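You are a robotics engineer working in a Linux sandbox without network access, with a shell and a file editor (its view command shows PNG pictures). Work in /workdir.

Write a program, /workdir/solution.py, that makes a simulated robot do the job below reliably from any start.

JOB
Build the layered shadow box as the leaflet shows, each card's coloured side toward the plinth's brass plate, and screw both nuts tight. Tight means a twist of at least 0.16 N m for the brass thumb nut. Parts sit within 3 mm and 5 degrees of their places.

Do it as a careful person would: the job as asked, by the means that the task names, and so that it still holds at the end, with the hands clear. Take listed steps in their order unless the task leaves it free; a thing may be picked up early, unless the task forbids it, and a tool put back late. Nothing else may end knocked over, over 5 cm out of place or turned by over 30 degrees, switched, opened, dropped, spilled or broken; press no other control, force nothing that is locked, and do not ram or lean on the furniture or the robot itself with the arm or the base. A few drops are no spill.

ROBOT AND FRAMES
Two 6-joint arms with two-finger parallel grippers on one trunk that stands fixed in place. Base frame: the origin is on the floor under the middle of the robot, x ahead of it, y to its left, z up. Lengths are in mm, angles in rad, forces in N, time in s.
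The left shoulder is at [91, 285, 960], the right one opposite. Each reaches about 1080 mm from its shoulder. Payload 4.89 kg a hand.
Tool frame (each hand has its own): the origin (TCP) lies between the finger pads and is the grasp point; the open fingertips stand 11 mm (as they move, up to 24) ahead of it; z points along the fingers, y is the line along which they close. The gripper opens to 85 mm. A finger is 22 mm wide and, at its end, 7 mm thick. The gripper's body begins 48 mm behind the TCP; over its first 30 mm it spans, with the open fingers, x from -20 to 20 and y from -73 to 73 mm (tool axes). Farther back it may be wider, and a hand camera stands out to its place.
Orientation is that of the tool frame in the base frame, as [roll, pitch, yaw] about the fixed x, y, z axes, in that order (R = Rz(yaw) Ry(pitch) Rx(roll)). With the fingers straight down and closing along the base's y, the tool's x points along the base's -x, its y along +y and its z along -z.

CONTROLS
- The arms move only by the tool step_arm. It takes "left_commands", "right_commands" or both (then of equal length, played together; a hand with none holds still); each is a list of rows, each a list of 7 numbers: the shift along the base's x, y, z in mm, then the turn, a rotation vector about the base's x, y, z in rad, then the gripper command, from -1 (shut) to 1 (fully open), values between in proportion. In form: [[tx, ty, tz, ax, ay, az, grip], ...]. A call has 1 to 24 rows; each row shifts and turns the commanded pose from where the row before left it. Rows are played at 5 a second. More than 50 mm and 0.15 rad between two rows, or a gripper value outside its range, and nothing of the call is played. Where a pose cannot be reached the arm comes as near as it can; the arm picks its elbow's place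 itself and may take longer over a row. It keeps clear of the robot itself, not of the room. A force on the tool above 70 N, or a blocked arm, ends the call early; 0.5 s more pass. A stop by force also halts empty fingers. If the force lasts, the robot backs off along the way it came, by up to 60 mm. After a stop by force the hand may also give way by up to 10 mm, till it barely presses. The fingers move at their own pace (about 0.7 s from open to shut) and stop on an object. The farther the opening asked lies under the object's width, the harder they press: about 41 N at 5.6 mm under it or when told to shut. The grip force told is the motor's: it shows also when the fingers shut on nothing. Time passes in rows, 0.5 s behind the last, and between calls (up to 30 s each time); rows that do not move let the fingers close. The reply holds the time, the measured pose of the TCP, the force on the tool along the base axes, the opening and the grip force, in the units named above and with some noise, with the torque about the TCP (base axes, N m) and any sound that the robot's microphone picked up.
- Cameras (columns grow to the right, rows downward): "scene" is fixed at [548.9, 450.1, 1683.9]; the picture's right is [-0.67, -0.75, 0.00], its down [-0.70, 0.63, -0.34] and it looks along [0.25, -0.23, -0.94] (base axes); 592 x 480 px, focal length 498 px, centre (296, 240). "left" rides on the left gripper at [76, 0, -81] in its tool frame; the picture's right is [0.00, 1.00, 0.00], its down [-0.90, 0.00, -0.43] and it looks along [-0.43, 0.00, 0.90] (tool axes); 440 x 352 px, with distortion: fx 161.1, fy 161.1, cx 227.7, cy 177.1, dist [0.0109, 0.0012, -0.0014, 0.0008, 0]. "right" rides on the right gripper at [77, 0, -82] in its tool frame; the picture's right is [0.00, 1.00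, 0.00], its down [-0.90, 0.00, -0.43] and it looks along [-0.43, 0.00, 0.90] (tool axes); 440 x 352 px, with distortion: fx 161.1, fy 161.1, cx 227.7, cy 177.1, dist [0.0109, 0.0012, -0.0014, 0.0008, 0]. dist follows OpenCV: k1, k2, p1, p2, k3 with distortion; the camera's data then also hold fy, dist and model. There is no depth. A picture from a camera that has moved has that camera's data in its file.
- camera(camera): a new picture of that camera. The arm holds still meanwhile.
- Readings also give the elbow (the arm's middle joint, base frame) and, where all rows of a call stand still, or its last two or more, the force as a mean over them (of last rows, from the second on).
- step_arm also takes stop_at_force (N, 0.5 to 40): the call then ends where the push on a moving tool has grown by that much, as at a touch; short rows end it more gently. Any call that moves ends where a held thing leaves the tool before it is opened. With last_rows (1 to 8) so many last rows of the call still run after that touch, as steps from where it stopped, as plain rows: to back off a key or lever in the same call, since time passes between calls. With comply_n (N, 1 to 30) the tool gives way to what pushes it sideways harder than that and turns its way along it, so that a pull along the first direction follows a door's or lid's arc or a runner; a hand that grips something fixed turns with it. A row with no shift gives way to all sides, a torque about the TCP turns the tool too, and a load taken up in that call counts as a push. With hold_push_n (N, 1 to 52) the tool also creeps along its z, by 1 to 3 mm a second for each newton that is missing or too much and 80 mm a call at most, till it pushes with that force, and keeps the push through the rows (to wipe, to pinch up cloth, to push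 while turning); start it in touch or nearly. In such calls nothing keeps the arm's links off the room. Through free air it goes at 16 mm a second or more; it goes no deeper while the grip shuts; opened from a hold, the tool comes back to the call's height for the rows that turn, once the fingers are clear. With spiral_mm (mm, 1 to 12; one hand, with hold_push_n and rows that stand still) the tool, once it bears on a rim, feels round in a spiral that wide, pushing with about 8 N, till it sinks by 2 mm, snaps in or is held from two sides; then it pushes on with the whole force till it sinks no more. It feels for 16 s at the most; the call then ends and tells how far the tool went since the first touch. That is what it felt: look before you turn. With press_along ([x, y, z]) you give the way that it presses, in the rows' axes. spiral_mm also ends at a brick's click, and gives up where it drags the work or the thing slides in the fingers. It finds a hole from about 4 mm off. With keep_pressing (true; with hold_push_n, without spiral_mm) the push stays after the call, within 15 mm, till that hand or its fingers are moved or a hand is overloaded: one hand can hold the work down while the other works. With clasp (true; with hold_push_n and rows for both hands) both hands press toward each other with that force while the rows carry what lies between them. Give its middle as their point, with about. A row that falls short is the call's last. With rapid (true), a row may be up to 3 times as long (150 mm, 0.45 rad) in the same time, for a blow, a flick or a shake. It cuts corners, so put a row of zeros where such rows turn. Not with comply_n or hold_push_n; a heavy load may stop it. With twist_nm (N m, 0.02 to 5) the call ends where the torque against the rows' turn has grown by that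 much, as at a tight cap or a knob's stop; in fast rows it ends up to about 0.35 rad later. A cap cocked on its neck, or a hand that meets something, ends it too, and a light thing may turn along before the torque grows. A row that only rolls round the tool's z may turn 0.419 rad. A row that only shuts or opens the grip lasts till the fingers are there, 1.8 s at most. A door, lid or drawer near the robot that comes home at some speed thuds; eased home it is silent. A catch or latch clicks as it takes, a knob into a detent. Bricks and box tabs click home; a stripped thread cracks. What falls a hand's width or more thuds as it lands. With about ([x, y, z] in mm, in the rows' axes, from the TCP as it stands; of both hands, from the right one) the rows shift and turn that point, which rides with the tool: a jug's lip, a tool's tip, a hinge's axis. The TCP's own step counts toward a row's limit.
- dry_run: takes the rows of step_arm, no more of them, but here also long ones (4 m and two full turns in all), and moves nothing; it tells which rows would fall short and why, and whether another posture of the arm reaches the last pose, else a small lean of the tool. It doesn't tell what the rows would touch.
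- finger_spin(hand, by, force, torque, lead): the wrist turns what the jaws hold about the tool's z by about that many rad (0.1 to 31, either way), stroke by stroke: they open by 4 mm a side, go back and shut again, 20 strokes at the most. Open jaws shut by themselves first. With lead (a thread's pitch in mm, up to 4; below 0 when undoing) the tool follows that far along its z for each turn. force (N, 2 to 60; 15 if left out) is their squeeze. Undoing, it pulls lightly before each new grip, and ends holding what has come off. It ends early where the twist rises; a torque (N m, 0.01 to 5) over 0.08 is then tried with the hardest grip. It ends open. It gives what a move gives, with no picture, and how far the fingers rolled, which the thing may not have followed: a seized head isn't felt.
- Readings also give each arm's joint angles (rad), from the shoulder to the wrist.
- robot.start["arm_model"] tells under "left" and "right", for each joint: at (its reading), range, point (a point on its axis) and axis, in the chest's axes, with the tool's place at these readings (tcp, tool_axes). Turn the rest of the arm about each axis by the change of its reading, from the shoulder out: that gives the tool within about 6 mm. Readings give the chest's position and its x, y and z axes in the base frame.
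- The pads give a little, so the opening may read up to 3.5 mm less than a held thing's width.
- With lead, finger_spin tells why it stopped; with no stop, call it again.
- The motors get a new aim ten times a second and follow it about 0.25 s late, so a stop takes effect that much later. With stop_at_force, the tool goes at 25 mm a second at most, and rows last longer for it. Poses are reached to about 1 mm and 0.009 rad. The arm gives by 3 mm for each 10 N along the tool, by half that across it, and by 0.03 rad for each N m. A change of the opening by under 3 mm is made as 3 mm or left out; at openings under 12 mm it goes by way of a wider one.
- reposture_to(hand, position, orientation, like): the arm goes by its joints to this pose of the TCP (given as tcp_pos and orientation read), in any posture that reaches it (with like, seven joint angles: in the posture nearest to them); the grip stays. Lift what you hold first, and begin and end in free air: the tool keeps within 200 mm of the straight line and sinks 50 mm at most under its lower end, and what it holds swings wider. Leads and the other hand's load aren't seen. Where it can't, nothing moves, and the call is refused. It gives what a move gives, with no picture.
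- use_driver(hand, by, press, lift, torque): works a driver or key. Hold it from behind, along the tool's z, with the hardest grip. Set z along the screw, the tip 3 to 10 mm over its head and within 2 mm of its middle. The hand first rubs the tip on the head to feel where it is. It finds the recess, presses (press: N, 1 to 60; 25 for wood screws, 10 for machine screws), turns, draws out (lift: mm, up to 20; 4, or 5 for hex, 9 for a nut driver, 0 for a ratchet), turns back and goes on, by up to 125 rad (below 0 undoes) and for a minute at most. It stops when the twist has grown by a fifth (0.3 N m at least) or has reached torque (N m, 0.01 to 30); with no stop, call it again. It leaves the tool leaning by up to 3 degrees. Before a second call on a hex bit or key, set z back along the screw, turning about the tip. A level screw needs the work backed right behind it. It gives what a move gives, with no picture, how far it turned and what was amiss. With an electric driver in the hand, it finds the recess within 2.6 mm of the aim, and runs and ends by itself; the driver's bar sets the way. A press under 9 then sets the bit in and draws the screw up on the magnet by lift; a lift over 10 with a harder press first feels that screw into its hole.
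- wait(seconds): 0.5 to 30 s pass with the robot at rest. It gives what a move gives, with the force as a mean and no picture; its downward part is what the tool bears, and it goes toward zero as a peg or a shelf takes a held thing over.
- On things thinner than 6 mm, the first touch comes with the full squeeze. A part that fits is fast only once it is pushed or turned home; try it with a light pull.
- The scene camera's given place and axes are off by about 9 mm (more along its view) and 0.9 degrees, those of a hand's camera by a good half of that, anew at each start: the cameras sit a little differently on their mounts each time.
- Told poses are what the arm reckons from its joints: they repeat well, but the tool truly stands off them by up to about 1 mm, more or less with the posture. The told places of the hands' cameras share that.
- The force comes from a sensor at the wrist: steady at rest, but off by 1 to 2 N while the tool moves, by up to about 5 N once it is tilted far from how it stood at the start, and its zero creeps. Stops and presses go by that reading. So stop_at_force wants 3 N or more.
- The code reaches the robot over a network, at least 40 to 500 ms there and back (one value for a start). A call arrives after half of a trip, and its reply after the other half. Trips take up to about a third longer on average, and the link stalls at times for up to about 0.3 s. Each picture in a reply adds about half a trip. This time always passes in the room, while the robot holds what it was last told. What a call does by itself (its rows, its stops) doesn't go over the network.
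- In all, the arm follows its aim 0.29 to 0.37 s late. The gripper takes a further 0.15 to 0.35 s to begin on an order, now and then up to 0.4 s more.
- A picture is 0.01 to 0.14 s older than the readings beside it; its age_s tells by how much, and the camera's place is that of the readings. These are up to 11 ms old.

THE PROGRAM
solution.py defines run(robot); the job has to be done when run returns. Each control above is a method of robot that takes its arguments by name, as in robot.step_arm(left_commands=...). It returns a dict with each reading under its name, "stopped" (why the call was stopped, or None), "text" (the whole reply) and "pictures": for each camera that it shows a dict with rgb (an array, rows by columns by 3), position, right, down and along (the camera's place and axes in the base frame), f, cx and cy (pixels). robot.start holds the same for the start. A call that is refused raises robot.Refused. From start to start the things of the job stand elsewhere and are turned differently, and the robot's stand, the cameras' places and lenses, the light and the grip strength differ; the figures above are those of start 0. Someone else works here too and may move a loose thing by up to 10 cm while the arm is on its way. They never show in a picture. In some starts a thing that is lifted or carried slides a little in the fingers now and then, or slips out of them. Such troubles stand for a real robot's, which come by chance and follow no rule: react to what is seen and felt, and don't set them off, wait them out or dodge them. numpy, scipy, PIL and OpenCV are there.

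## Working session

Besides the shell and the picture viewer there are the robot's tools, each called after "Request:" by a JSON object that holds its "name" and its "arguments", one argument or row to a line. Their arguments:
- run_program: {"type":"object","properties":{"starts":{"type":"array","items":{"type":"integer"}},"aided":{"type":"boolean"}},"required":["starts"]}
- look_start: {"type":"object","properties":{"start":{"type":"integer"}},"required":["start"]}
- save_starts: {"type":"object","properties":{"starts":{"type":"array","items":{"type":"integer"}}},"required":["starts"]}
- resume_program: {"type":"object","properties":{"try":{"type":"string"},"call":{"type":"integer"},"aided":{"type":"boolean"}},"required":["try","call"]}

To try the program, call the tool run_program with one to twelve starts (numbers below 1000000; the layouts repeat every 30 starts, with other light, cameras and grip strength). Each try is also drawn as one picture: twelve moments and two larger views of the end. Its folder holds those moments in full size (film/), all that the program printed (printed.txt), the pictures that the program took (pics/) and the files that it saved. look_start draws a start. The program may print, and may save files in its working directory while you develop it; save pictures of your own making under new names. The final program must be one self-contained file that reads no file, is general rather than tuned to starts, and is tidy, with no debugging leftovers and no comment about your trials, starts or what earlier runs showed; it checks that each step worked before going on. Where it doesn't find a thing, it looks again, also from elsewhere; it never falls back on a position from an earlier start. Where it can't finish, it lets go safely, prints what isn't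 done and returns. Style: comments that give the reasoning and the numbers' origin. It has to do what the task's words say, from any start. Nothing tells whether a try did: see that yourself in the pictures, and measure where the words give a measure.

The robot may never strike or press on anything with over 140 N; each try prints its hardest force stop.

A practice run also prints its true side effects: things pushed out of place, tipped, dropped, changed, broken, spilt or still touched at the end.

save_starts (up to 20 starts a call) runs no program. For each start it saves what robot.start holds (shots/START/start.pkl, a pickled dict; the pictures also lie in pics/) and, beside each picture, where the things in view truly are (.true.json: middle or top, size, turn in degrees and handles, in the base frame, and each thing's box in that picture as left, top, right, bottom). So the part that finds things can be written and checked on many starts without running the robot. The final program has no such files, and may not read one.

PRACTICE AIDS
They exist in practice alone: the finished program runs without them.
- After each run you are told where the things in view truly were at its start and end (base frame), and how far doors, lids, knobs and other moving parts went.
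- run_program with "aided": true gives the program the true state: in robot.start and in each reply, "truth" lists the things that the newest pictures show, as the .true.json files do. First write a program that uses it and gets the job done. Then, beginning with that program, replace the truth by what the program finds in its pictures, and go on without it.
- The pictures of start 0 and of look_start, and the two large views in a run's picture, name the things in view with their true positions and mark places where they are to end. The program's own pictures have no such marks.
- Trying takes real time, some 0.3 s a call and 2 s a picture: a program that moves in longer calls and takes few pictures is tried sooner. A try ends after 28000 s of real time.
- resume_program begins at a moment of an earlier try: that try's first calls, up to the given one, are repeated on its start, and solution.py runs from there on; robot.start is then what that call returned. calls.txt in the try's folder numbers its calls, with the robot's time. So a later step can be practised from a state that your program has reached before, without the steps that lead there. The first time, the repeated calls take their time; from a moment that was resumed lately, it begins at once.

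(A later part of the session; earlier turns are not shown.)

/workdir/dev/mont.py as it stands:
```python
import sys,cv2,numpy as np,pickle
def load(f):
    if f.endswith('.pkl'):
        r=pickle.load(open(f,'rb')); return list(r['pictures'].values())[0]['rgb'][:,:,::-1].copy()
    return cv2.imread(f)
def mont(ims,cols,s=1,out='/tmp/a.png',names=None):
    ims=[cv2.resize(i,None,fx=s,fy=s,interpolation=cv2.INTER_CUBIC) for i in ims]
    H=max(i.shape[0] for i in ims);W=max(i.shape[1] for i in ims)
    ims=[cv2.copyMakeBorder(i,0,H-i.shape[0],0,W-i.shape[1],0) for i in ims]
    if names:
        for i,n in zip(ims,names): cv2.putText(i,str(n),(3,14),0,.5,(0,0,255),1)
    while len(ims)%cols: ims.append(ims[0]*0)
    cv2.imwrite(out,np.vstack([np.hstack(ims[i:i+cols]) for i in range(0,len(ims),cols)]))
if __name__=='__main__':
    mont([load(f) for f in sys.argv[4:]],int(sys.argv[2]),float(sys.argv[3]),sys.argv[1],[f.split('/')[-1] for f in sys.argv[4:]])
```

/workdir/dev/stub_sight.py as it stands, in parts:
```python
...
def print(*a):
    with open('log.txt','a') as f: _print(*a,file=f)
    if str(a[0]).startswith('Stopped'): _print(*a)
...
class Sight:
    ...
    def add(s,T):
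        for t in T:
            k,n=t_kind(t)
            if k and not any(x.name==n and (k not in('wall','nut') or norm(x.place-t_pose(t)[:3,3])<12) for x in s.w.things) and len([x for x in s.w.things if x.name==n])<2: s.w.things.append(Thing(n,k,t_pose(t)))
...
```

```bash
cd /workdir
for s in 31 37 38 39 43 47 48 49 51 54 57 58; do echo == $s; grep -E "##|!!|^[a-z].*: |dragged" runs/011_start$s/log.txt | grep -v "inhand.*tilt 0 vs [01]\..*zzz" | cut -c1-175 | head -22; done
```

```text
== 31
  !! slid [-0.8  0.  -0.3] 1
  !! t=396.1 roof expected [855. 255. 870.] is [864.0, 255.0, 907.0] -90.0 20
  ## inhand t 417.3 nut off(tool) [-1.1  0.3  2. ] tilt 1 vs 0.2 tcp [679.3 253.7 803.9]
  !! t=441.5 roof expected [855. 255. 870.] is [956.0, 248.0, 813.0] -90.0 63
a thumb nut: the fingers met something on their way to the nut
a thumb nut: the fingers met something on their way to the nut
a thumb nut: the fingers met something on their way to the nut
a thumb nut: the fingers met something on their way to the nut
== 37
  ## slip wall call t 84.6..86.3 from [719.1  73.  890.1] at [725.5 119.6 924.5] stopped in row 4 (left hand): the held thing left the tool; the commanded pose is now the meas
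the second wall: the wall slipped out of the fingers
  !! t=92.5 wall expected [719.1  72.7 789.1] is [663.0, 91.0, 774.0] -91.0 90
== 38
  ## inhand t 583.7 nut off(tool) [-0.   0.5  0.1] tilt 38 vs 42.1 tcp [588.1 395.2 797. ]
  ## inhand t 585.8 nut off(tool) [0.2 1.1 1.7] tilt 5 vs 0.1 tcp [675.2 304.8 805.9]
== 39
  ## inhand t 45.2 wall off(tool) [-0.4  0.1  5.1] tilt 1 vs 0.3 tcp [905.5 372.2 998.6]
  !! slid [-0.4  0.   4.1] 1
  ## inhand t 46.8 wall off(tool) [ 0.7 -0.1  1.1] tilt 1 vs 0.3 tcp [ 904.4  371.8 1003.7]
t=79.6 dragged None [7.8, 0.2, 1.2] [0.01, -0.32, 0.33] tcp [883.9 372.  855.8] op 20.0 wall off [ 0.6  0.1 -0.3] yaw -89.0 tilt 1
t=99.8 dragged None [4.9, 0.2, 0.0] [0.02, -0.49, 0.3] tcp [882.3 372.1 855.2] op 20.0 wall off [ 0.3 -0.1  0.3] yaw -89.0 tilt 0
t=115.6 dragged None [3.5, 0.5, 1.1] [0.01, -0.17, 0.33] tcp [879.2 372.3 855.7] op 20.0 wall off [ 0.6  0.7 -0.2] yaw -89.0 tilt 0
== 43
  !! slid [-1.8  0.  -0.6] 0
  ## inhand t 183.4 pink card off(tool) [-2.4  0.9  0.3] tilt 0 vs 0.2 tcp [786.6 321.3 994.4]
  !! slid [-1.8  0.  -0.2] 1
  ## inhand t 187.5 pink card off(tool) [0.1 0.5 0.5] tilt 0 vs 0.3 tcp [810.2 320.5 986.4]
  ## inhand t 226.1 purple card off(tool) [-2.9  0.3 -0.5] tilt 1 vs 0.3 tcp [ 796.5  362.5 1033.7]
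  !! slid [-2.8  0.  -0.4] 1
  ## inhand t 231.2 purple card off(tool) [ 0.7 -0.4 -0.1] tilt 1 vs 0.1 tcp [823.7 323.6 987.5]
  ## inhand t 315.4 green card off(tool) [-2.5 -0.1 -0.4] tilt 1 vs 0.2 tcp [852.9 323.2 986.7]
  !! slid [-2.2  0.  -1.4] 1
  ## inhand t 317.5 green card off(tool) [ 0.7 -0.7  0.3] tilt 1 vs 0.2 tcp [852.3 322.  985.7]
  ## inhand t 393.4 clear pane off(tool) [-2.1  0.4 -0.2] tilt 0 vs 0.3 tcp [ 876.4  284.7 1004.9]
  !! t=462.1 roof expected [838. 320. 870.] is [838.0, 321.0, 893.0] 87.0 0
  ## inhand t 517.4 nut off(tool) [ 0.1  1.3 -0.4] tilt 2 vs 0.2 tcp [843.1 389.8 924.4]
== 47
  ## inhand t 213.7 blue card off(tool) [ 2.9 -0.2  9.6] tilt 3 vs 3.7 tcp [919.8  83.4 882.1]
  !! slid [3.1 0.  9.9] 0
  ## inhand t 218.9 blue card off(tool) [-0.4 -0.4 -0.4] tilt 1 vs 0.4 tcp [853.8 264.4 996.1]
  ## slip clear pane call t 296.1..297.8 from [860.6  76.3 856.5] at [860.7  76.4 882.1] stopped in row 4 (left hand): the held thing left the tool; the commanded pose is now 
the clear pane: the clear pane slipped out of the fingers
  ## inhand t 361.9 roof off(tool) [ 0.  -0.1  4.3] tilt 1 vs 0.1 tcp [852.9 260.  937.5]
  !! slid [0.  0.  4.3] 1
  ## inhand t 363.4 roof off(tool) [-0.4  0.1  0. ] tilt 1 vs 0.5 tcp [853.3 258.5 941.5]
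== 48
  ## inhand t 45.4 wall off(tool) [-0.4 -0.3  6.4] tilt 1 vs 0.4 tcp [803.7 237.2 998.9]
  !! slid [-0.4  0.   6.4] 1
  ## inhand t 47.1 wall off(tool) [-0.3 -0.3  0.6] tilt 0 vs 0.1 tcp [ 802.8  237.3 1005.5]
t=99.2 dragged None [5.9, 0.8, -0.2] [0.12, -0.17, -0.44] tcp [863.8 188.6 856. ] op 20.3 wall off [ 0.   0.3 -0.5] yaw 88.0 tilt 1
  !! t=105.5 plinth expected [865.  256.  750.3] is [868.0, 256.0, 820.0] -92.0 0
  !! slid [-0.3  0.   1.7] 0
== 49
  ## inhand t 179.7 purple card off(tool) [-1.4  0.   4. ] tilt 0 vs 0.1 tcp [868.9 352.2 987.1]
  !! slid [-1.4  0.   4. ] 0
  ## inhand t 181.6 purple card off(tool) [ 0.7 -0.   0. ] tilt 0 vs 0.1 tcp [868.9 353.6 991. ]
  ## slip green card call t 238.4..240.0 from [859.7 534.3 857. ] at [859.4 534.5 883.2] stopped in row 4 (left hand): the held thing left the tool; the commanded pose is now 
the green card: the green card slipped out of the fingers
  ## inhand t 593.3 nut off(tool) [-0.1  0.1  1.1] tilt 46 vs 48.1 tcp [587.7 548.3 795.8]
  ## inhand t 595.9 nut off(tool) [0.5 0.2 1.1] tilt 4 vs 0.1 tcp [675.6 354.9 805.6]
  !! slid [ 1.6  0.  -0.7] 1
== 51
  ## inhand t 206.7 purple card off(tool) [-1.9 -0.2  5.8] tilt 0 vs 0.3 tcp [868.3 249.7 986.3]
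  !! slid [-1.9  0.   5.8] 0
  ## inhand t 208.8 purple card off(tool) [ 0.5 -0.2  0.6] tilt 0 vs 0.2 tcp [869.  250.5 992.7]
  ## slip black card call t 299.5..302.2 from [720.2 432.3 882.8] at [826.8 249.6 985.7] stopped in row 10 (left hand): the held thing left the tool; the commanded pose is now
the black card: the black card slipped out of the fingers
  !! t=309.1 black card expected [720.5 437.3 775.6] is [781.0, 261.0, 799.0] -90.0 1
  ## inhand t 426.9 nut off(tool) [-0.1 -1.  -0. ] tilt 2 vs 7.5 tcp [956.3 409.  804.1]
  ## inhand t 433.3 nut off(tool) [0.6 0.  0.5] tilt 5 vs 0.3 tcp [621.9 267.9 828.7]
  !! t=636.4 plinth expected [855. 255. 749.] is [859.0, 259.0, 820.0] -86.0 0
  !! t=636.4 wall expected [855. 188. 769.] is [863.0, 192.0, 819.0] 94.0 0
  !! t=636.4 wall expected [855. 322. 769.] is [855.0, 325.0, 819.0] -86.0 0
  !! t=636.4 yellow card expected [897. 255. 769.] is [901.0, 260.0, 819.0] -87.0 0
  !! t=636.4 pink card expected [883. 255. 769.] is [888.0, 260.0, 819.0] -86.0 0
  !! t=636.4 purple card expected [869. 255. 769.] is [873.0, 259.0, 819.0] -86.0 0
  !! t=636.4 blue card expected [855. 255. 769.] is [859.0, 259.0, 819.0] -86.0 0
  !! t=636.4 green card expected [841. 255. 769.] is [846.0, 257.0, 819.0] -86.0 0
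  !! t=636.4 black card expected [827. 255. 769.] is [831.0, 256.0, 819.0] -86.0 0
  !! t=636.4 clear pane expected [813. 255. 769.] is [817.0, 256.0, 819.0] -86.0 0
  !! t=636.4 roof expected [855. 255. 870.] is [860.0, 258.0, 889.0] -86.0 0
  !! t=636.4 nut expected [855. 325. 878.] is [855.0, 328.0, 885.0] 41.0 0
  !! t=837.0 pink card expected [886.9 261.  769. ] is [888.0, 258.0, 819.0] -86.0 0
== 54
  ## inhand t 43.5 wall off(tool) [ 1.5 -0.2  6.5] tilt 2 vs 0.3 tcp [854.8 322.3 998. ]
  !! slid [0.5 0.  5.5] 2
  ## inhand t 44.9 wall off(tool) [1.1 0.2 0.4] tilt 1 vs 0.5 tcp [ 856.2  321.6 1004.4]
== 57
  ## inhand t 89.2 wall off(tool) [-1.1 -0.5 -0.3] tilt 6 vs 1.2 tcp [884.2 372.4 860.2]
t=89.2 dragged None [10.1, 1.9, 6.4] [0.09, -0.37, 0.38] tcp [884.2 372.4 860.2] op 20.4 wall off [ 1.1 -0.5  0.3] yaw -89.0 tilt 6
  !! t=95.6 plinth expected [887.1 305.8 754. ] is [896.0, 305.0, 820.0] -88.0 0
  !! t=95.6 wall expected [886.  372.7 774.2] is [894.0, 372.0, 819.0] -88.0 0
placing the plinth: the wall is not where it was
placing the plinth: the wall is not where it was
placing the plinth: the wall is not where it was
placing the plinth: the wall is not where it was
== 58
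```

```bash
cd /workdir; grep -B8 -A3 "roof expected \[855. 255. 870.\] is \[864" runs/011_start31/log.txt | cut -c1-170; ls runs/011_start31 | grep roof; ls runs/011_start37 | tail -12 | tr '\n' ' '; python3 dev/mont.py /tmp/a.png 3 1 runs/011_start31/*hover_roof*.pkl runs/011_start31/*seated_roof*.pkl runs/011_start37/*again_wall*.pkl runs/011_start51/*again_card*.pkl runs/011_start51/*hover_card_right.pkl 2>&1; python3 - <<'E'
import sys,glob; sys.path.insert(0,'dev')
from mont import *
f=glob.glob('runs/011_start31/*hover_roof*.pkl')+glob.glob('runs/011_start31/*seated_roof*.pkl')+glob.glob('runs/011_start37/*again_wall*.pkl')+glob.glob('runs/011_start51/*again_card*.pkl')[:1]+sorted(glob.glob('runs/011_start51/*hover_card_right.pkl'))[-7::6]
mont([load(x) for x in f],3,1,'/tmp/a.png',[x[14:] for x in f])
E
```

```text
   seated roof ([855.0, 254.0, 889.0], -90.0, 0)
t=363.8 done the roof tcp [854.6 254.9 947.2] op 30.0 
   found nut [828.0, 525.0, 752.0] 175.0 90
   found nut [825.0, 381.0, 756.0] 149.0 0
t=370.2 stage [828.  517.5 752. ] merit 82.0 pen 9.3 tcp [796.3 376.5 975.8] op 30.0 
t=381.3 gripped tcp [825.6 519.7 772.9] op 23.0 nut off [0. 0. 0.] yaw -178.0 tilt 90
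t=383.0 lifted tcp [825.5 519.7 797.4] op 23.0 nut off [ 0.5 -0.3 -0.8] yaw -178.0 tilt 90
t=387.8 over spot tcp [678.6 256.6 806.8] op 23.0 nut off [-1.1 -0.  -0.1] yaw -89.0 tilt 90
  !! t=396.1 roof expected [855. 255. 870.] is [864.0, 255.0, 907.0] -90.0 20
   found nut [673.0, 255.0, 761.0] -89.0 90
t=396.1 stage [680.5 255.  761. ] merit 92.4 pen 3.3 tcp [653.3 255.4 976.4] op 36.3 
t=411.9 gripped tcp [648.9 255.8 769.7] op 23.8 nut off [0. 1. 0.] yaw -90.0 tilt 90
040_confirm_roof_left.pkl
041_hover_roof_left.pkl
042_seated_roof_left.pkl
007_hover_wall_left.pkl 008_seated_wall_left.pkl 009_confirm_wall_left.pkl 010_again_wall_left.pkl 011_fallen_scene.pkl calls.txt film film.png log.txt pics printed.txt solution.py 
```

View /tmp/a.png

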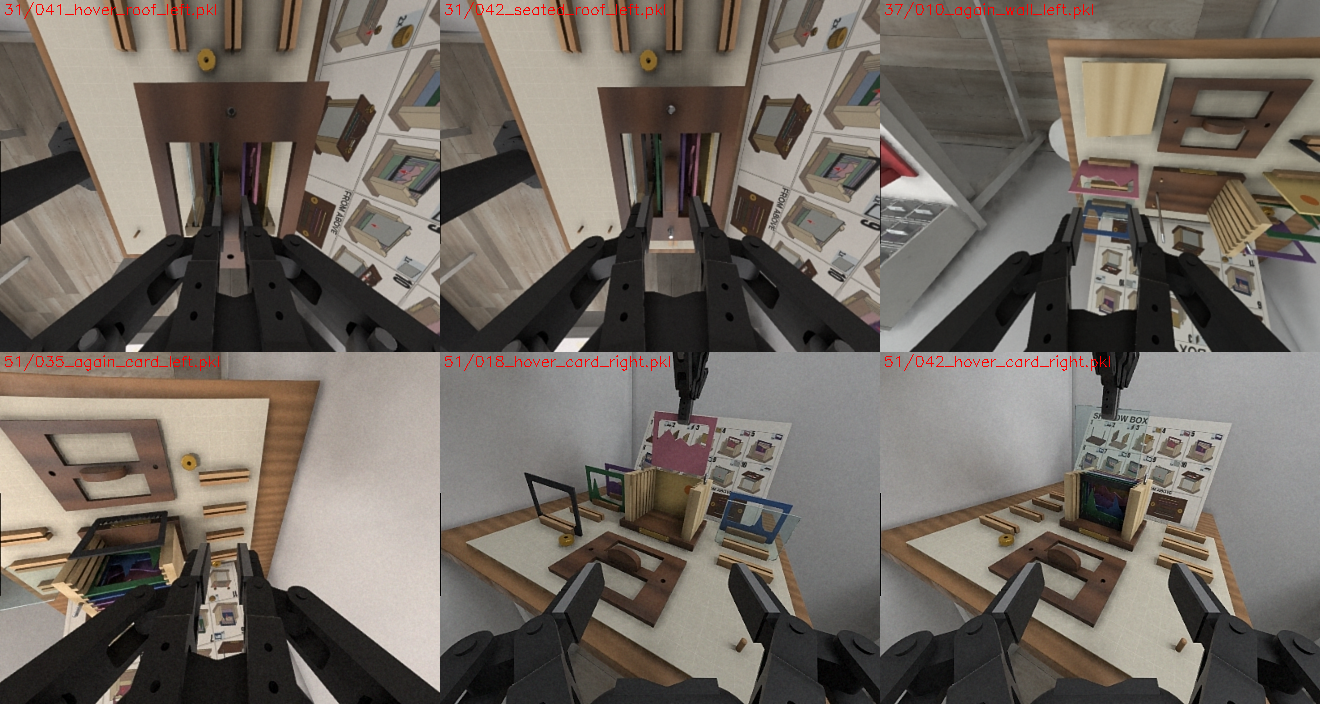

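```bash
cd /workdir
python3 - <<'E'
import pickle,glob
seen=set()
for f in sorted(glob.glob('runs/011_start37/*.pkl')):
    for t in pickle.load(open(f,'rb'))['truth']:
        if t['name'] not in seen and ('board' in t['name'] or 'leaflet' in t['name']): seen.add(t['name']); print(t)
import sys; sys.path.insert(0,'dev')
from mont import *
f=sorted(glob.glob('runs/011_start48/00[0-5]*.pkl'))
mont([load(x) for x in f],3,1,'/tmp/a.png',[x[14:] for x in f])
E
```

```text
{'name': 'cream project board', 'centre': [790.0, 255.0, 754.0], 'size': [510.0, 360.0, 29.0], 'yaw': -90.0, 'tilt': 0, 'foot_top_z': [740.0, 769.0]}
{'name': 'shadow box leaflet', 'centre': [1079.0, 255.0, 873.0], 'size': [420.0, 193.0, 265.0], 'yaw': -90.0, 'tilt': 0, 'foot_top_z': [740.0, 1005.0]}
```

View /tmp/a.png

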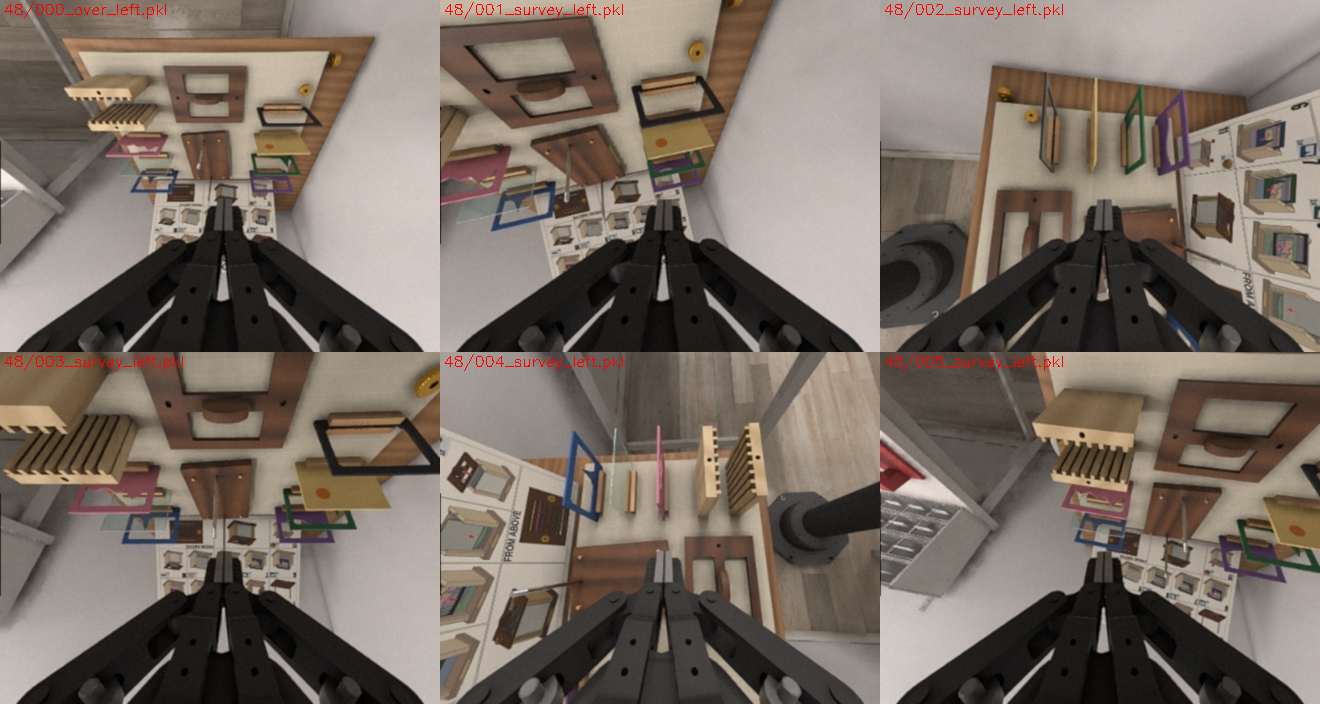

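```bash
cd /workdir && ls -la && wc -l src/* dev/*
```

```text
total 88
drwxr-xr-x  8 agent agent  4096 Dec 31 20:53 .
drwxr-xr-x 22 root  root   4096 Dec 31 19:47 ..
drwxr-xr-x  2 agent agent  4096 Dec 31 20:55 dev
drwxr-xr-x  2 agent agent  4096 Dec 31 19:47 pics
drwxr-xr-x 23 agent agent  4096 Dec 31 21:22 runs
drwxr-xr-x 32 agent agent  4096 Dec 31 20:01 shots
-rw-r--r--  1 agent agent 48775 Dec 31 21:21 solution.py
drwxr-xr-x  2 agent agent  4096 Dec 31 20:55 src
drwxr-xr-x  3 agent agent  4096 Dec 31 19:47 start0
  410 src/a_base.py
  558 src/c_job.py
   11 dev/ex1.py
   33 dev/ex2.py
   38 dev/ex3.py
   37 dev/ex4.py
   23 dev/ex5.py
   16 dev/ex6.py
   38 dev/exlib.py
   14 dev/geo.py
   66 dev/meas.py
   45 dev/mock.py
   15 dev/mont.py
   10 dev/r1.py
  122 dev/stub_sight.py
 1436 total
```

```bash
cd /workdir && cat src/a_base.py
```

```text
"""Build the layered shadow box and screw its two thumb nuts tight.

The left arm does the work, because the right one cannot reach the plinth. The right hand
serves as a second camera that sees a carried card from the front.

Lengths are in mm and angles in degrees. A pose is a 4x4 matrix in the base frame.
"""
import contextlib
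import itertools

import cv2
import numpy as np
from scipy.sparse.csgraph import dijkstra
from scipy.spatial.transform import Rotation


class Trouble(Exception):
    """A step did not go as planned and may be tried again."""


class Slipped(Trouble):
    """The carried part has left the fingers."""


class GiveUp(Exception):
    """The job cannot be finished."""


# ------------------------------------------------------------------------------- geometry

X, Y, Z = np.eye(3)
DOWN = np.diag([-1.0, 1.0, -1.0, 1.0])     # fingers straight down, camera toward the robot
norm = np.linalg.norm
inv = np.linalg.inv


def shift(x, y=None, z=None):
    """Pure translation, from three numbers or one vector; arrays give arrays of poses."""
    way = np.asarray(x, float) if y is None else np.stack(np.broadcast_arrays(x, y, z), -1)
    poses = np.tile(np.eye(4), (*way.shape[:-1], 1, 1))
    poses[..., :3, 3] = way
    return poses


def turn(axis, angle=1.0):
    """Pure rotation by the rotation vector axis * angle; arrays give arrays of poses."""
    spin = np.asarray(angle, float)[..., None] * axis
    poses = shift(0 * spin)
    poses[..., :3, :3] = Rotation.from_rotvec(spin, degrees=True).as_matrix()
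    return poses


def unit(v):
    return v / np.maximum(norm(v, axis=-1, keepdims=True), 1e-9)


def carry(pose, points):
    """Points given in the pose's frame, in the base frame."""
    return np.asarray(points, float) @ pose[:3, :3].T + pose[:3, 3]


def frame(origin, z, x_hint):
    """The pose with this z axis whose x axis is nearest to x_hint."""
    pose = shift(origin)
    pose[:3, 2] = unit(np.asarray(z, float))
    pose[:3, 1] = unit(np.cross(pose[:3, 2], x_hint))
    pose[:3, 0] = np.cross(pose[:3, 1], pose[:3, 2])
    return pose


def between(a, b):
    """Translation and rotation vector, in base axes, that lead from pose a to pose b."""
    spin = Rotation.from_matrix(b[:3, :3] @ a[:3, :3].T).as_rotvec(degrees=True)
    return b[:3, 3] - a[:3, 3], spin


def sweep(a, b, step=12.0):
    """Poses along the straight way from a to b; a degree moves the wrist by about 3 mm."""
    way, spin = between(a, b)
    share = np.linspace(0, 1, int((norm(way) + 3 * norm(spin)) / step) + 2)[:, None]
    poses = np.tile(a, (len(share), 1, 1))
    poses[:, :3, 3] += share * way
    poses[:, :3, :3] = Rotation.from_rotvec(share * spin, degrees=True).as_matrix() @ a[:3, :3]
    return poses


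def tilt_of(pose):
    return np.degrees(np.arccos(np.clip(pose[2, 2], -1, 1)))


def yaw_of(pose):
    return np.degrees(np.arctan2(pose[1, 0], pose[0, 0]))


class Boxes:
    """Oriented boxes: frames (..., k, 4, 4) at their middles and half sizes (k, 3)."""

    def __init__(self, frames, half):
        self.frames, self.half = frames, half

    @staticmethod
    def of(*extents):
        """From (x0, x1, y0, y1, z0, z1) tuples."""
        ends = np.array(extents, float).reshape(-1, 3, 2)
        return Boxes(shift(ends.mean(2)), np.ptp(ends, axis=2) / 2)

    @staticmethod
    def join(sets):
        return Boxes(np.concatenate([s.frames for s in sets], axis=-3),
                     np.concatenate([s.half for s in sets]))

    def at(self, poses):
        return Boxes(poses[..., None, :, :] @ self.frames, self.half)

    def gap(self, others, cap=30.0):
        """Clearance to the fixed boxes `others`, for each of this set's poses, at most cap."""
        frames = self.frames.reshape(-1, len(self.half), 4, 4)
        local = np.einsum("mij,nkj->nkmi", inv(others.frames)[:, :3], frames[..., 3])
        rough = norm(np.maximum(abs(local) - others.half, 0), axis=-1)
        n, k, m = np.nonzero(rough - norm(self.half, axis=1)[:, None] < cap)
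        # Separating-axis test on the pairs that are near: 3 + 3 face normals, 9 edge pairs.
        rel = inv(others.frames)[m] @ frames[n, k]
        r, t, a, b = rel[:, :3, :3], rel[:, :3, 3], others.half[m], self.half[k]
        q = abs(r)
        i, j = [1, 2, 0], [2, 0, 1]
        edges = (abs(t[:, j, None] * r[:, i] - t[:, i, None] * r[:, j])
                 - a[:, i, None] * q[:, j] - a[:, j, None] * q[:, i]
                 - b[:, None, i] * q[:, :, j] - b[:, None, j] * q[:, :, i])
        edges = np.where(q < 0.999, edges / np.sqrt(np.maximum(1 - q * q, 1e-6)), -np.inf)
        apart = np.hstack([abs(t) - a - np.einsum("pij,pj->pi", q, b),
                           abs(np.einsum("pij,pi->pj", r, t)) - b - np.einsum("pij,pi->pj", q, a),
                           edges.reshape(-1, 9)]).max(1)
        least = np.full(len(frames), cap)
        np.minimum.at(least, n, apart)
        return least

    def hide(self, eye, points):
        """Which of the points lie behind one of the boxes as seen from the eye."""
        back = inv(self.frames)
        start = back[:, :3, :3] @ eye + back[:, :3, 3]
        ray = np.einsum("kij,pj->pki", back[:, :3, :3], points - eye)
        ray[abs(ray) < 1e-9] = 1e-9
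        near, far = (-self.half - start) / ray, (self.half - start) / ray
        enter, leave = np.minimum(near, far).max(2), np.maximum(near, far).min(2)
        return ((enter < leave) & (enter > 0) & (enter < 1)).any(1)


# ------------------------------------------------------------------------------- the parts
# Sizes were measured in calibrated pictures. Each part's origin is the middle of its foot.

PLINTH_TOP = 20.0           # the brass plate is on the plinth's -y face
ROD_X, ROD_TOP = 70.0, 141.0
WALL_X, WALL_HEIGHT = 67.0, 101.0       # a wall's middle; its grooves face its own +x
CARD_HEIGHT = 100.0         # a card's coloured side is its -y face
GROOVE_PITCH = 14.0
ROOF_THICKNESS, CREST_TOP = 8.0, 38.0
NUT_HEIGHT, NUT_HEAD = 15.0, 10.0       # NUT_HEAD: height of the knurled head's middle
BOARD_THICKNESS = 9.0

# The leaflet's order, from the back of the box to the front.
LAYERS = ("yellow card", "pink card", "purple card", "blue card", "green card", "black card",
          "clear pane")

SOLIDS = {
    "plinth": Boxes.of((-88, 88, -62, 62, 0, PLINTH_TOP),
                       (-73, -67, -3, 3, PLINTH_TOP, ROD_TOP), (67, 73, -3, 3, PLINTH_TOP, ROD_TOP)),
    "wall": Boxes.of((-10, 10, -56, 56, 0, WALL_HEIGHT)),
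    "card": Boxes.of((-62, 62, -1.5, 1.5, 0, CARD_HEIGHT)),
    "roof": Boxes.of((-88, 88, -62, 62, 0, ROOF_THICKNESS), (-26, 26, -6, 6, 8, CREST_TOP)),
    "nut": Boxes.of((-12, 12, -12, 12, 0, NUT_HEIGHT)),
    "holder": Boxes.of((-44, 44, -10, 10, 0, 14)),
    "pin": Boxes.of((-6, 0, -3, 3, 0, 25)),
    # The board's origin is the middle of its top, with x pointing away from the robot.
    "board": Boxes.of((-180, 180, -255, 255, -BOARD_THICKNESS, 0)),
    # The table's origin is on its left edge, where the room's wall begins.
    "table": Boxes.of((-200, 400, -610, 0, -40, 0), (-900, 600, 0, 100, -700, 1200)),
    # The leaflet's origin is the middle of its lower edge; z runs up its leaning face.
    "leaflet": Boxes.of((0, 10, -210, 210, 0, 305)),
}
GRIP_WIDTH = {"wall": 20.0, "card": 3.0, "roof": 12.0, "nut": 24.0}


class Thing:
    def __init__(self, name, kind, pose):
        self.name, self.kind, self.pose = name, kind, pose

    @property
    def boxes(self):
        return SOLIDS[self.kind].at(self.pose)

    @property
    def place(self):
        return self.pose[:3, 3]


# ------------------------------------------------------------------------------- the arms


def fingertip(opening):
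    """How far the fingertips stand ahead of the TCP: they swing on links 57 mm long."""
    return 24.2 - 57 + np.sqrt(57 ** 2 - (opening / 2 - 5) ** 2)


def gripper_boxes(opening):
    """Pads, fingers, knuckles, palm, camera and flange in the tool's frame."""
    tip, inner = fingertip(opening), opening / 2
    knuckle = 63 + opening / 8.5
    sides = [(-x, x, s * inner, s * (inner + y), tip - back, tip - front)
             for x, y, back, front in ((11, 7.5, 38, 0), (14, 32, 62, 30)) for s in (-1, 1)]
    waist = (inner + 32 + knuckle) / 2
    return Boxes.of(*sides, (-20, 20, -waist, waist, -55, tip - 62),
                    (-20, 20, -knuckle, knuckle, -84, -55),
                    (-38, 38, -44, 44, -150, -78), (38, 108, -24, 24, -120, -70),
                    (-42, 42, -42, 42, -285, -150))


class Posture:
    """Closed-form inverse kinematics of one arm for an array of tool poses.

    The lengths are read off robot.start["arm_model"]: the base axis stands at (60, +-420),
    the shoulder at z 960, the links are 425 and 392 long, the wrist's centre lies 242 behind
    the TCP and 134 inward of the arm's plane, and the wrist's two offsets are 100 and 127.
    """

    def __init__(self, side, poses):
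        self.shoulder = np.array([60.0, 420.0 * side, 960.0])
        z = poses[:, :3, 2]
        self.centre = poses[:, :3, 3] - 242 * z
        out = self.centre - self.shoulder
        heading = (np.arctan2(out[:, 1], out[:, 0])
                   + side * np.arcsin(134 / np.maximum(norm(out[:, :2], axis=1), 135)))
        self.normal = np.stack([-np.sin(heading), np.cos(heading), 0 * heading], 1)
        self.link = unit(np.cross(z, self.normal))
        self.wrist = self.centre - 100 * self.link + 127 * side * self.normal
        self.stretch = norm(self.wrist - self.shoulder, axis=1)
        self.roll = np.degrees(np.arccos(np.clip(-(poses[:, :3, 0] * self.link).sum(1), -1, 1)))
        self.skew = np.degrees(np.arcsin(np.clip(abs((z * self.normal).sum(1)), 0, 1)))
        self.side = side

    def spare(self, room_wall):
        """The least reserve, in mm or degrees, to any of the arm's limits."""
        return np.min([814 - self.stretch,              # 817 is a straight elbow
                       self.stretch - 200,
                       168 - self.roll,                 # the last joint turns +-175
                       65 - self.skew,                  # at 90 the wrist is singular
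                       room_wall - 88 - self.wrist[:, 1]], axis=0)  # its housing is 75 thick

    def boxes(self):
        """The wrist's housings and the forearm."""
        along = unit(self.wrist - self.shoulder)
        bend = np.arccos(np.clip((self.stretch ** 2 + 392 ** 2 - 425 ** 2)
                                 / (2 * 392 * self.stretch), -1, 1))[:, None]
        forearm = np.cos(bend) * along - np.sin(bend) * np.cross(along, self.normal)
        frames = np.tile(np.eye(4), (len(along), 3, 1, 1))
        for k, (middle, x) in enumerate(((self.centre - 50 * self.link, self.link),
                                         (self.wrist - 64 * self.side * self.normal, self.link),
                                         (self.wrist - 196 * forearm, forearm))):
            frames[:, k, :3] = np.stack([x, self.normal, np.cross(x, self.normal), middle], 2)
        return Boxes(frames, np.array([[90.0, 45, 45], [45, 110, 45], [230, 45, 45]]))


class Arm:
    """One arm: its readings, what it carries, and moves that keep clear of the known things."""

    def __init__(self, world, hand):
        self.world, self.hand = world, hand
        self.side = 1 if hand == "left" else -1
        self.asked = 85.0           # the opening asked for
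        self.load = None            # the carried Thing
        self.hold = None            # its pose in the tool's frame

    # -- state

    def reading(self, name):
        return self.world.readings[f"{self.hand}_{name}"]

    @property
    def pose(self):
        pose = shift(self.reading("tcp_pos"))
        pose[:3, :3] = Rotation.from_euler("xyz", self.reading("orientation")).as_matrix()
        return pose

    @property
    def opening(self):
        return self.reading("opening")

    def boxes(self, poses=None, opening=None):
        poses = self.pose[None] if poses is None else poses
        opening = self.opening if opening is None else opening
        return Boxes.join([gripper_boxes(opening).at(poses), Posture(self.side, poses).boxes()])

    def spare(self, poses):
        return Posture(self.side, poses).spare(self.world.room_wall)

    # -- planning

    def route(self, goal, margin=10.0):
        """Poses to pass on the way to the goal, or None: the shortest way through a small
        graph of poses above both ends, whose edges are checked only when a way uses them."""
        start = self.pose
        fixed = self.world.obstacles(self, self.load)

        def free(poses):
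            moving = [self.boxes(poses, max(self.opening, self.asked))]
            if self.load:
                moving.append(SOLIDS[self.load.kind].at(poses @ self.hold))
            return np.stack([Boxes.join(moving).gap(fixed), self.spare(poses)], 1)

        nodes = [start, goal]
        for end in (start, goal):
            home = unit((Posture(self.side, end[None]).shoulder - end[:3, 3]) * (1, 1, 0))
            nodes += [shift(up * Z + back * home) @ end
                      for up in (0, 25, 60, 100, 150) for back in (0, 20, 50, 120) if up + back]
            nodes += [shift(-back * end[:3, 2]) @ end for back in (30, 80)]
        for x, y, z in itertools.product((560, 700), (150, 320), (1020, 1100)):
            place = shift(x, y if self.side > 0 else y - 400, z)
            nodes += [place @ turn(Z, yaw) @ DOWN for yaw in (-120, -50, 50, 120)]
        nodes = np.array(nodes)
        room = free(nodes)
        # An end that is already close to something must not rule out every way.
        need = np.minimum((margin, 0.0), room[:2].min(0) - (1.0, 2.0))
        nodes = nodes[(room >= need).all(1)]
        cosine = (np.einsum("aij,bij->ab", nodes[:, :3, :3], nodes[:, :3, :3]) - 1) / 2
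        cost = (40 + norm(nodes[:, None, :3, 3] - nodes[None, :, :3, 3], axis=2)
                + 4 * np.degrees(np.arccos(np.clip(cosine, -1, 1))))
        checked = set()
        while True:
            length, before = dijkstra(cost, indices=0, return_predecessors=True)
            if np.isinf(length[1]):
                return None
            way = [1]
            while way[0]:
                way.insert(0, before[way[0]])
            for a, b in zip(way, way[1:]):
                if (a, b) not in checked:
                    if (free(sweep(nodes[a], nodes[b])) < need).any():
                        cost[a, b] = cost[b, a] = np.inf
                        break
                    checked.add((a, b))
            else:
                return list(nodes[way[1:]])

    # -- moving

    def rows(self, way=np.zeros(3), spin=np.zeros(3), step=36.0, swing=7.5):
        """Equal rows for a straight move, each of at most step mm and swing degrees."""
        count = int(np.ceil(max(norm(way) / step, norm(spin) / swing, 1e-6)))
        row = [*(np.asarray(way) / count), *np.radians(spin / count), self.asked / 42.5 - 1]
        return [[float(v) for v in row]] * count

    def take(self, reply):
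        """Note a reply's readings, and whether the load is still between the fingers."""
        self.world.readings = reply
        if self.load:
            if self.opening < GRIP_WIDTH[self.load.kind] / 3 or "left the tool" in str(reply["stopped"]):
                name, self.load = self.load.name, None
                raise Slipped(f"the {name} slipped out of the fingers")
            self.load.pose = self.pose @ self.hold
        return reply["stopped"]

    def play(self, rows, **options):
        """Play rows; returns why they were stopped, if they were."""
        for first in range(0, len(rows), 24):
            commands = {f"{self.hand}_commands": rows[first:first + 24]}
            stopped = self.take(self.world.robot.step_arm(**commands, **options))
            if stopped:
                return stopped
        return None

    def follow(self, poses, step=36.0):
        """Go through the poses, pausing at each so that the lagging arm cuts no corner."""
        rows = []
        for a, b in zip([self.pose] + poses, poses):
            rows += self.rows(*between(a, b), step) + self.rows()
        stopped = self.play(rows)
        if stopped:
            raise Trouble(f"the {self.hand} arm was {stopped}")

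    def travel(self, goal, opening=None):
        if opening is not None:
            self.asked = opening
        way = self.route(goal) or self.route(goal, margin=4.0)
        if way is None:
            raise Trouble(f"no free way for the {self.hand} arm")
        self.follow(way)

    def settle(self, goal, point=np.zeros(3)):
        """Go straight to the goal and take out what is left of the error at this tool point."""
        self.follow([goal], step=15.0)
        for _ in range(3):
            error = carry(goal, point) - carry(self.pose, point)
            spin = between(self.pose, goal)[1]
            if norm(spin) > 0.45:
                self.follow([goal])
            elif norm(error) > 0.35:
                self.follow([shift(error) @ self.pose])
            else:
                break

    def feel(self, way, force, speed=25.0):
        """Move straight until the push grows by force; returns whether it touched."""
        return bool(self.play(self.rows(way, step=speed / 5) + self.rows(), stop_at_force=force))

    def grip(self, opening):
        self.asked = opening
        self.play(self.rows())

    def release(self, opening):
        self.load = None
        self.grip(opening)
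```

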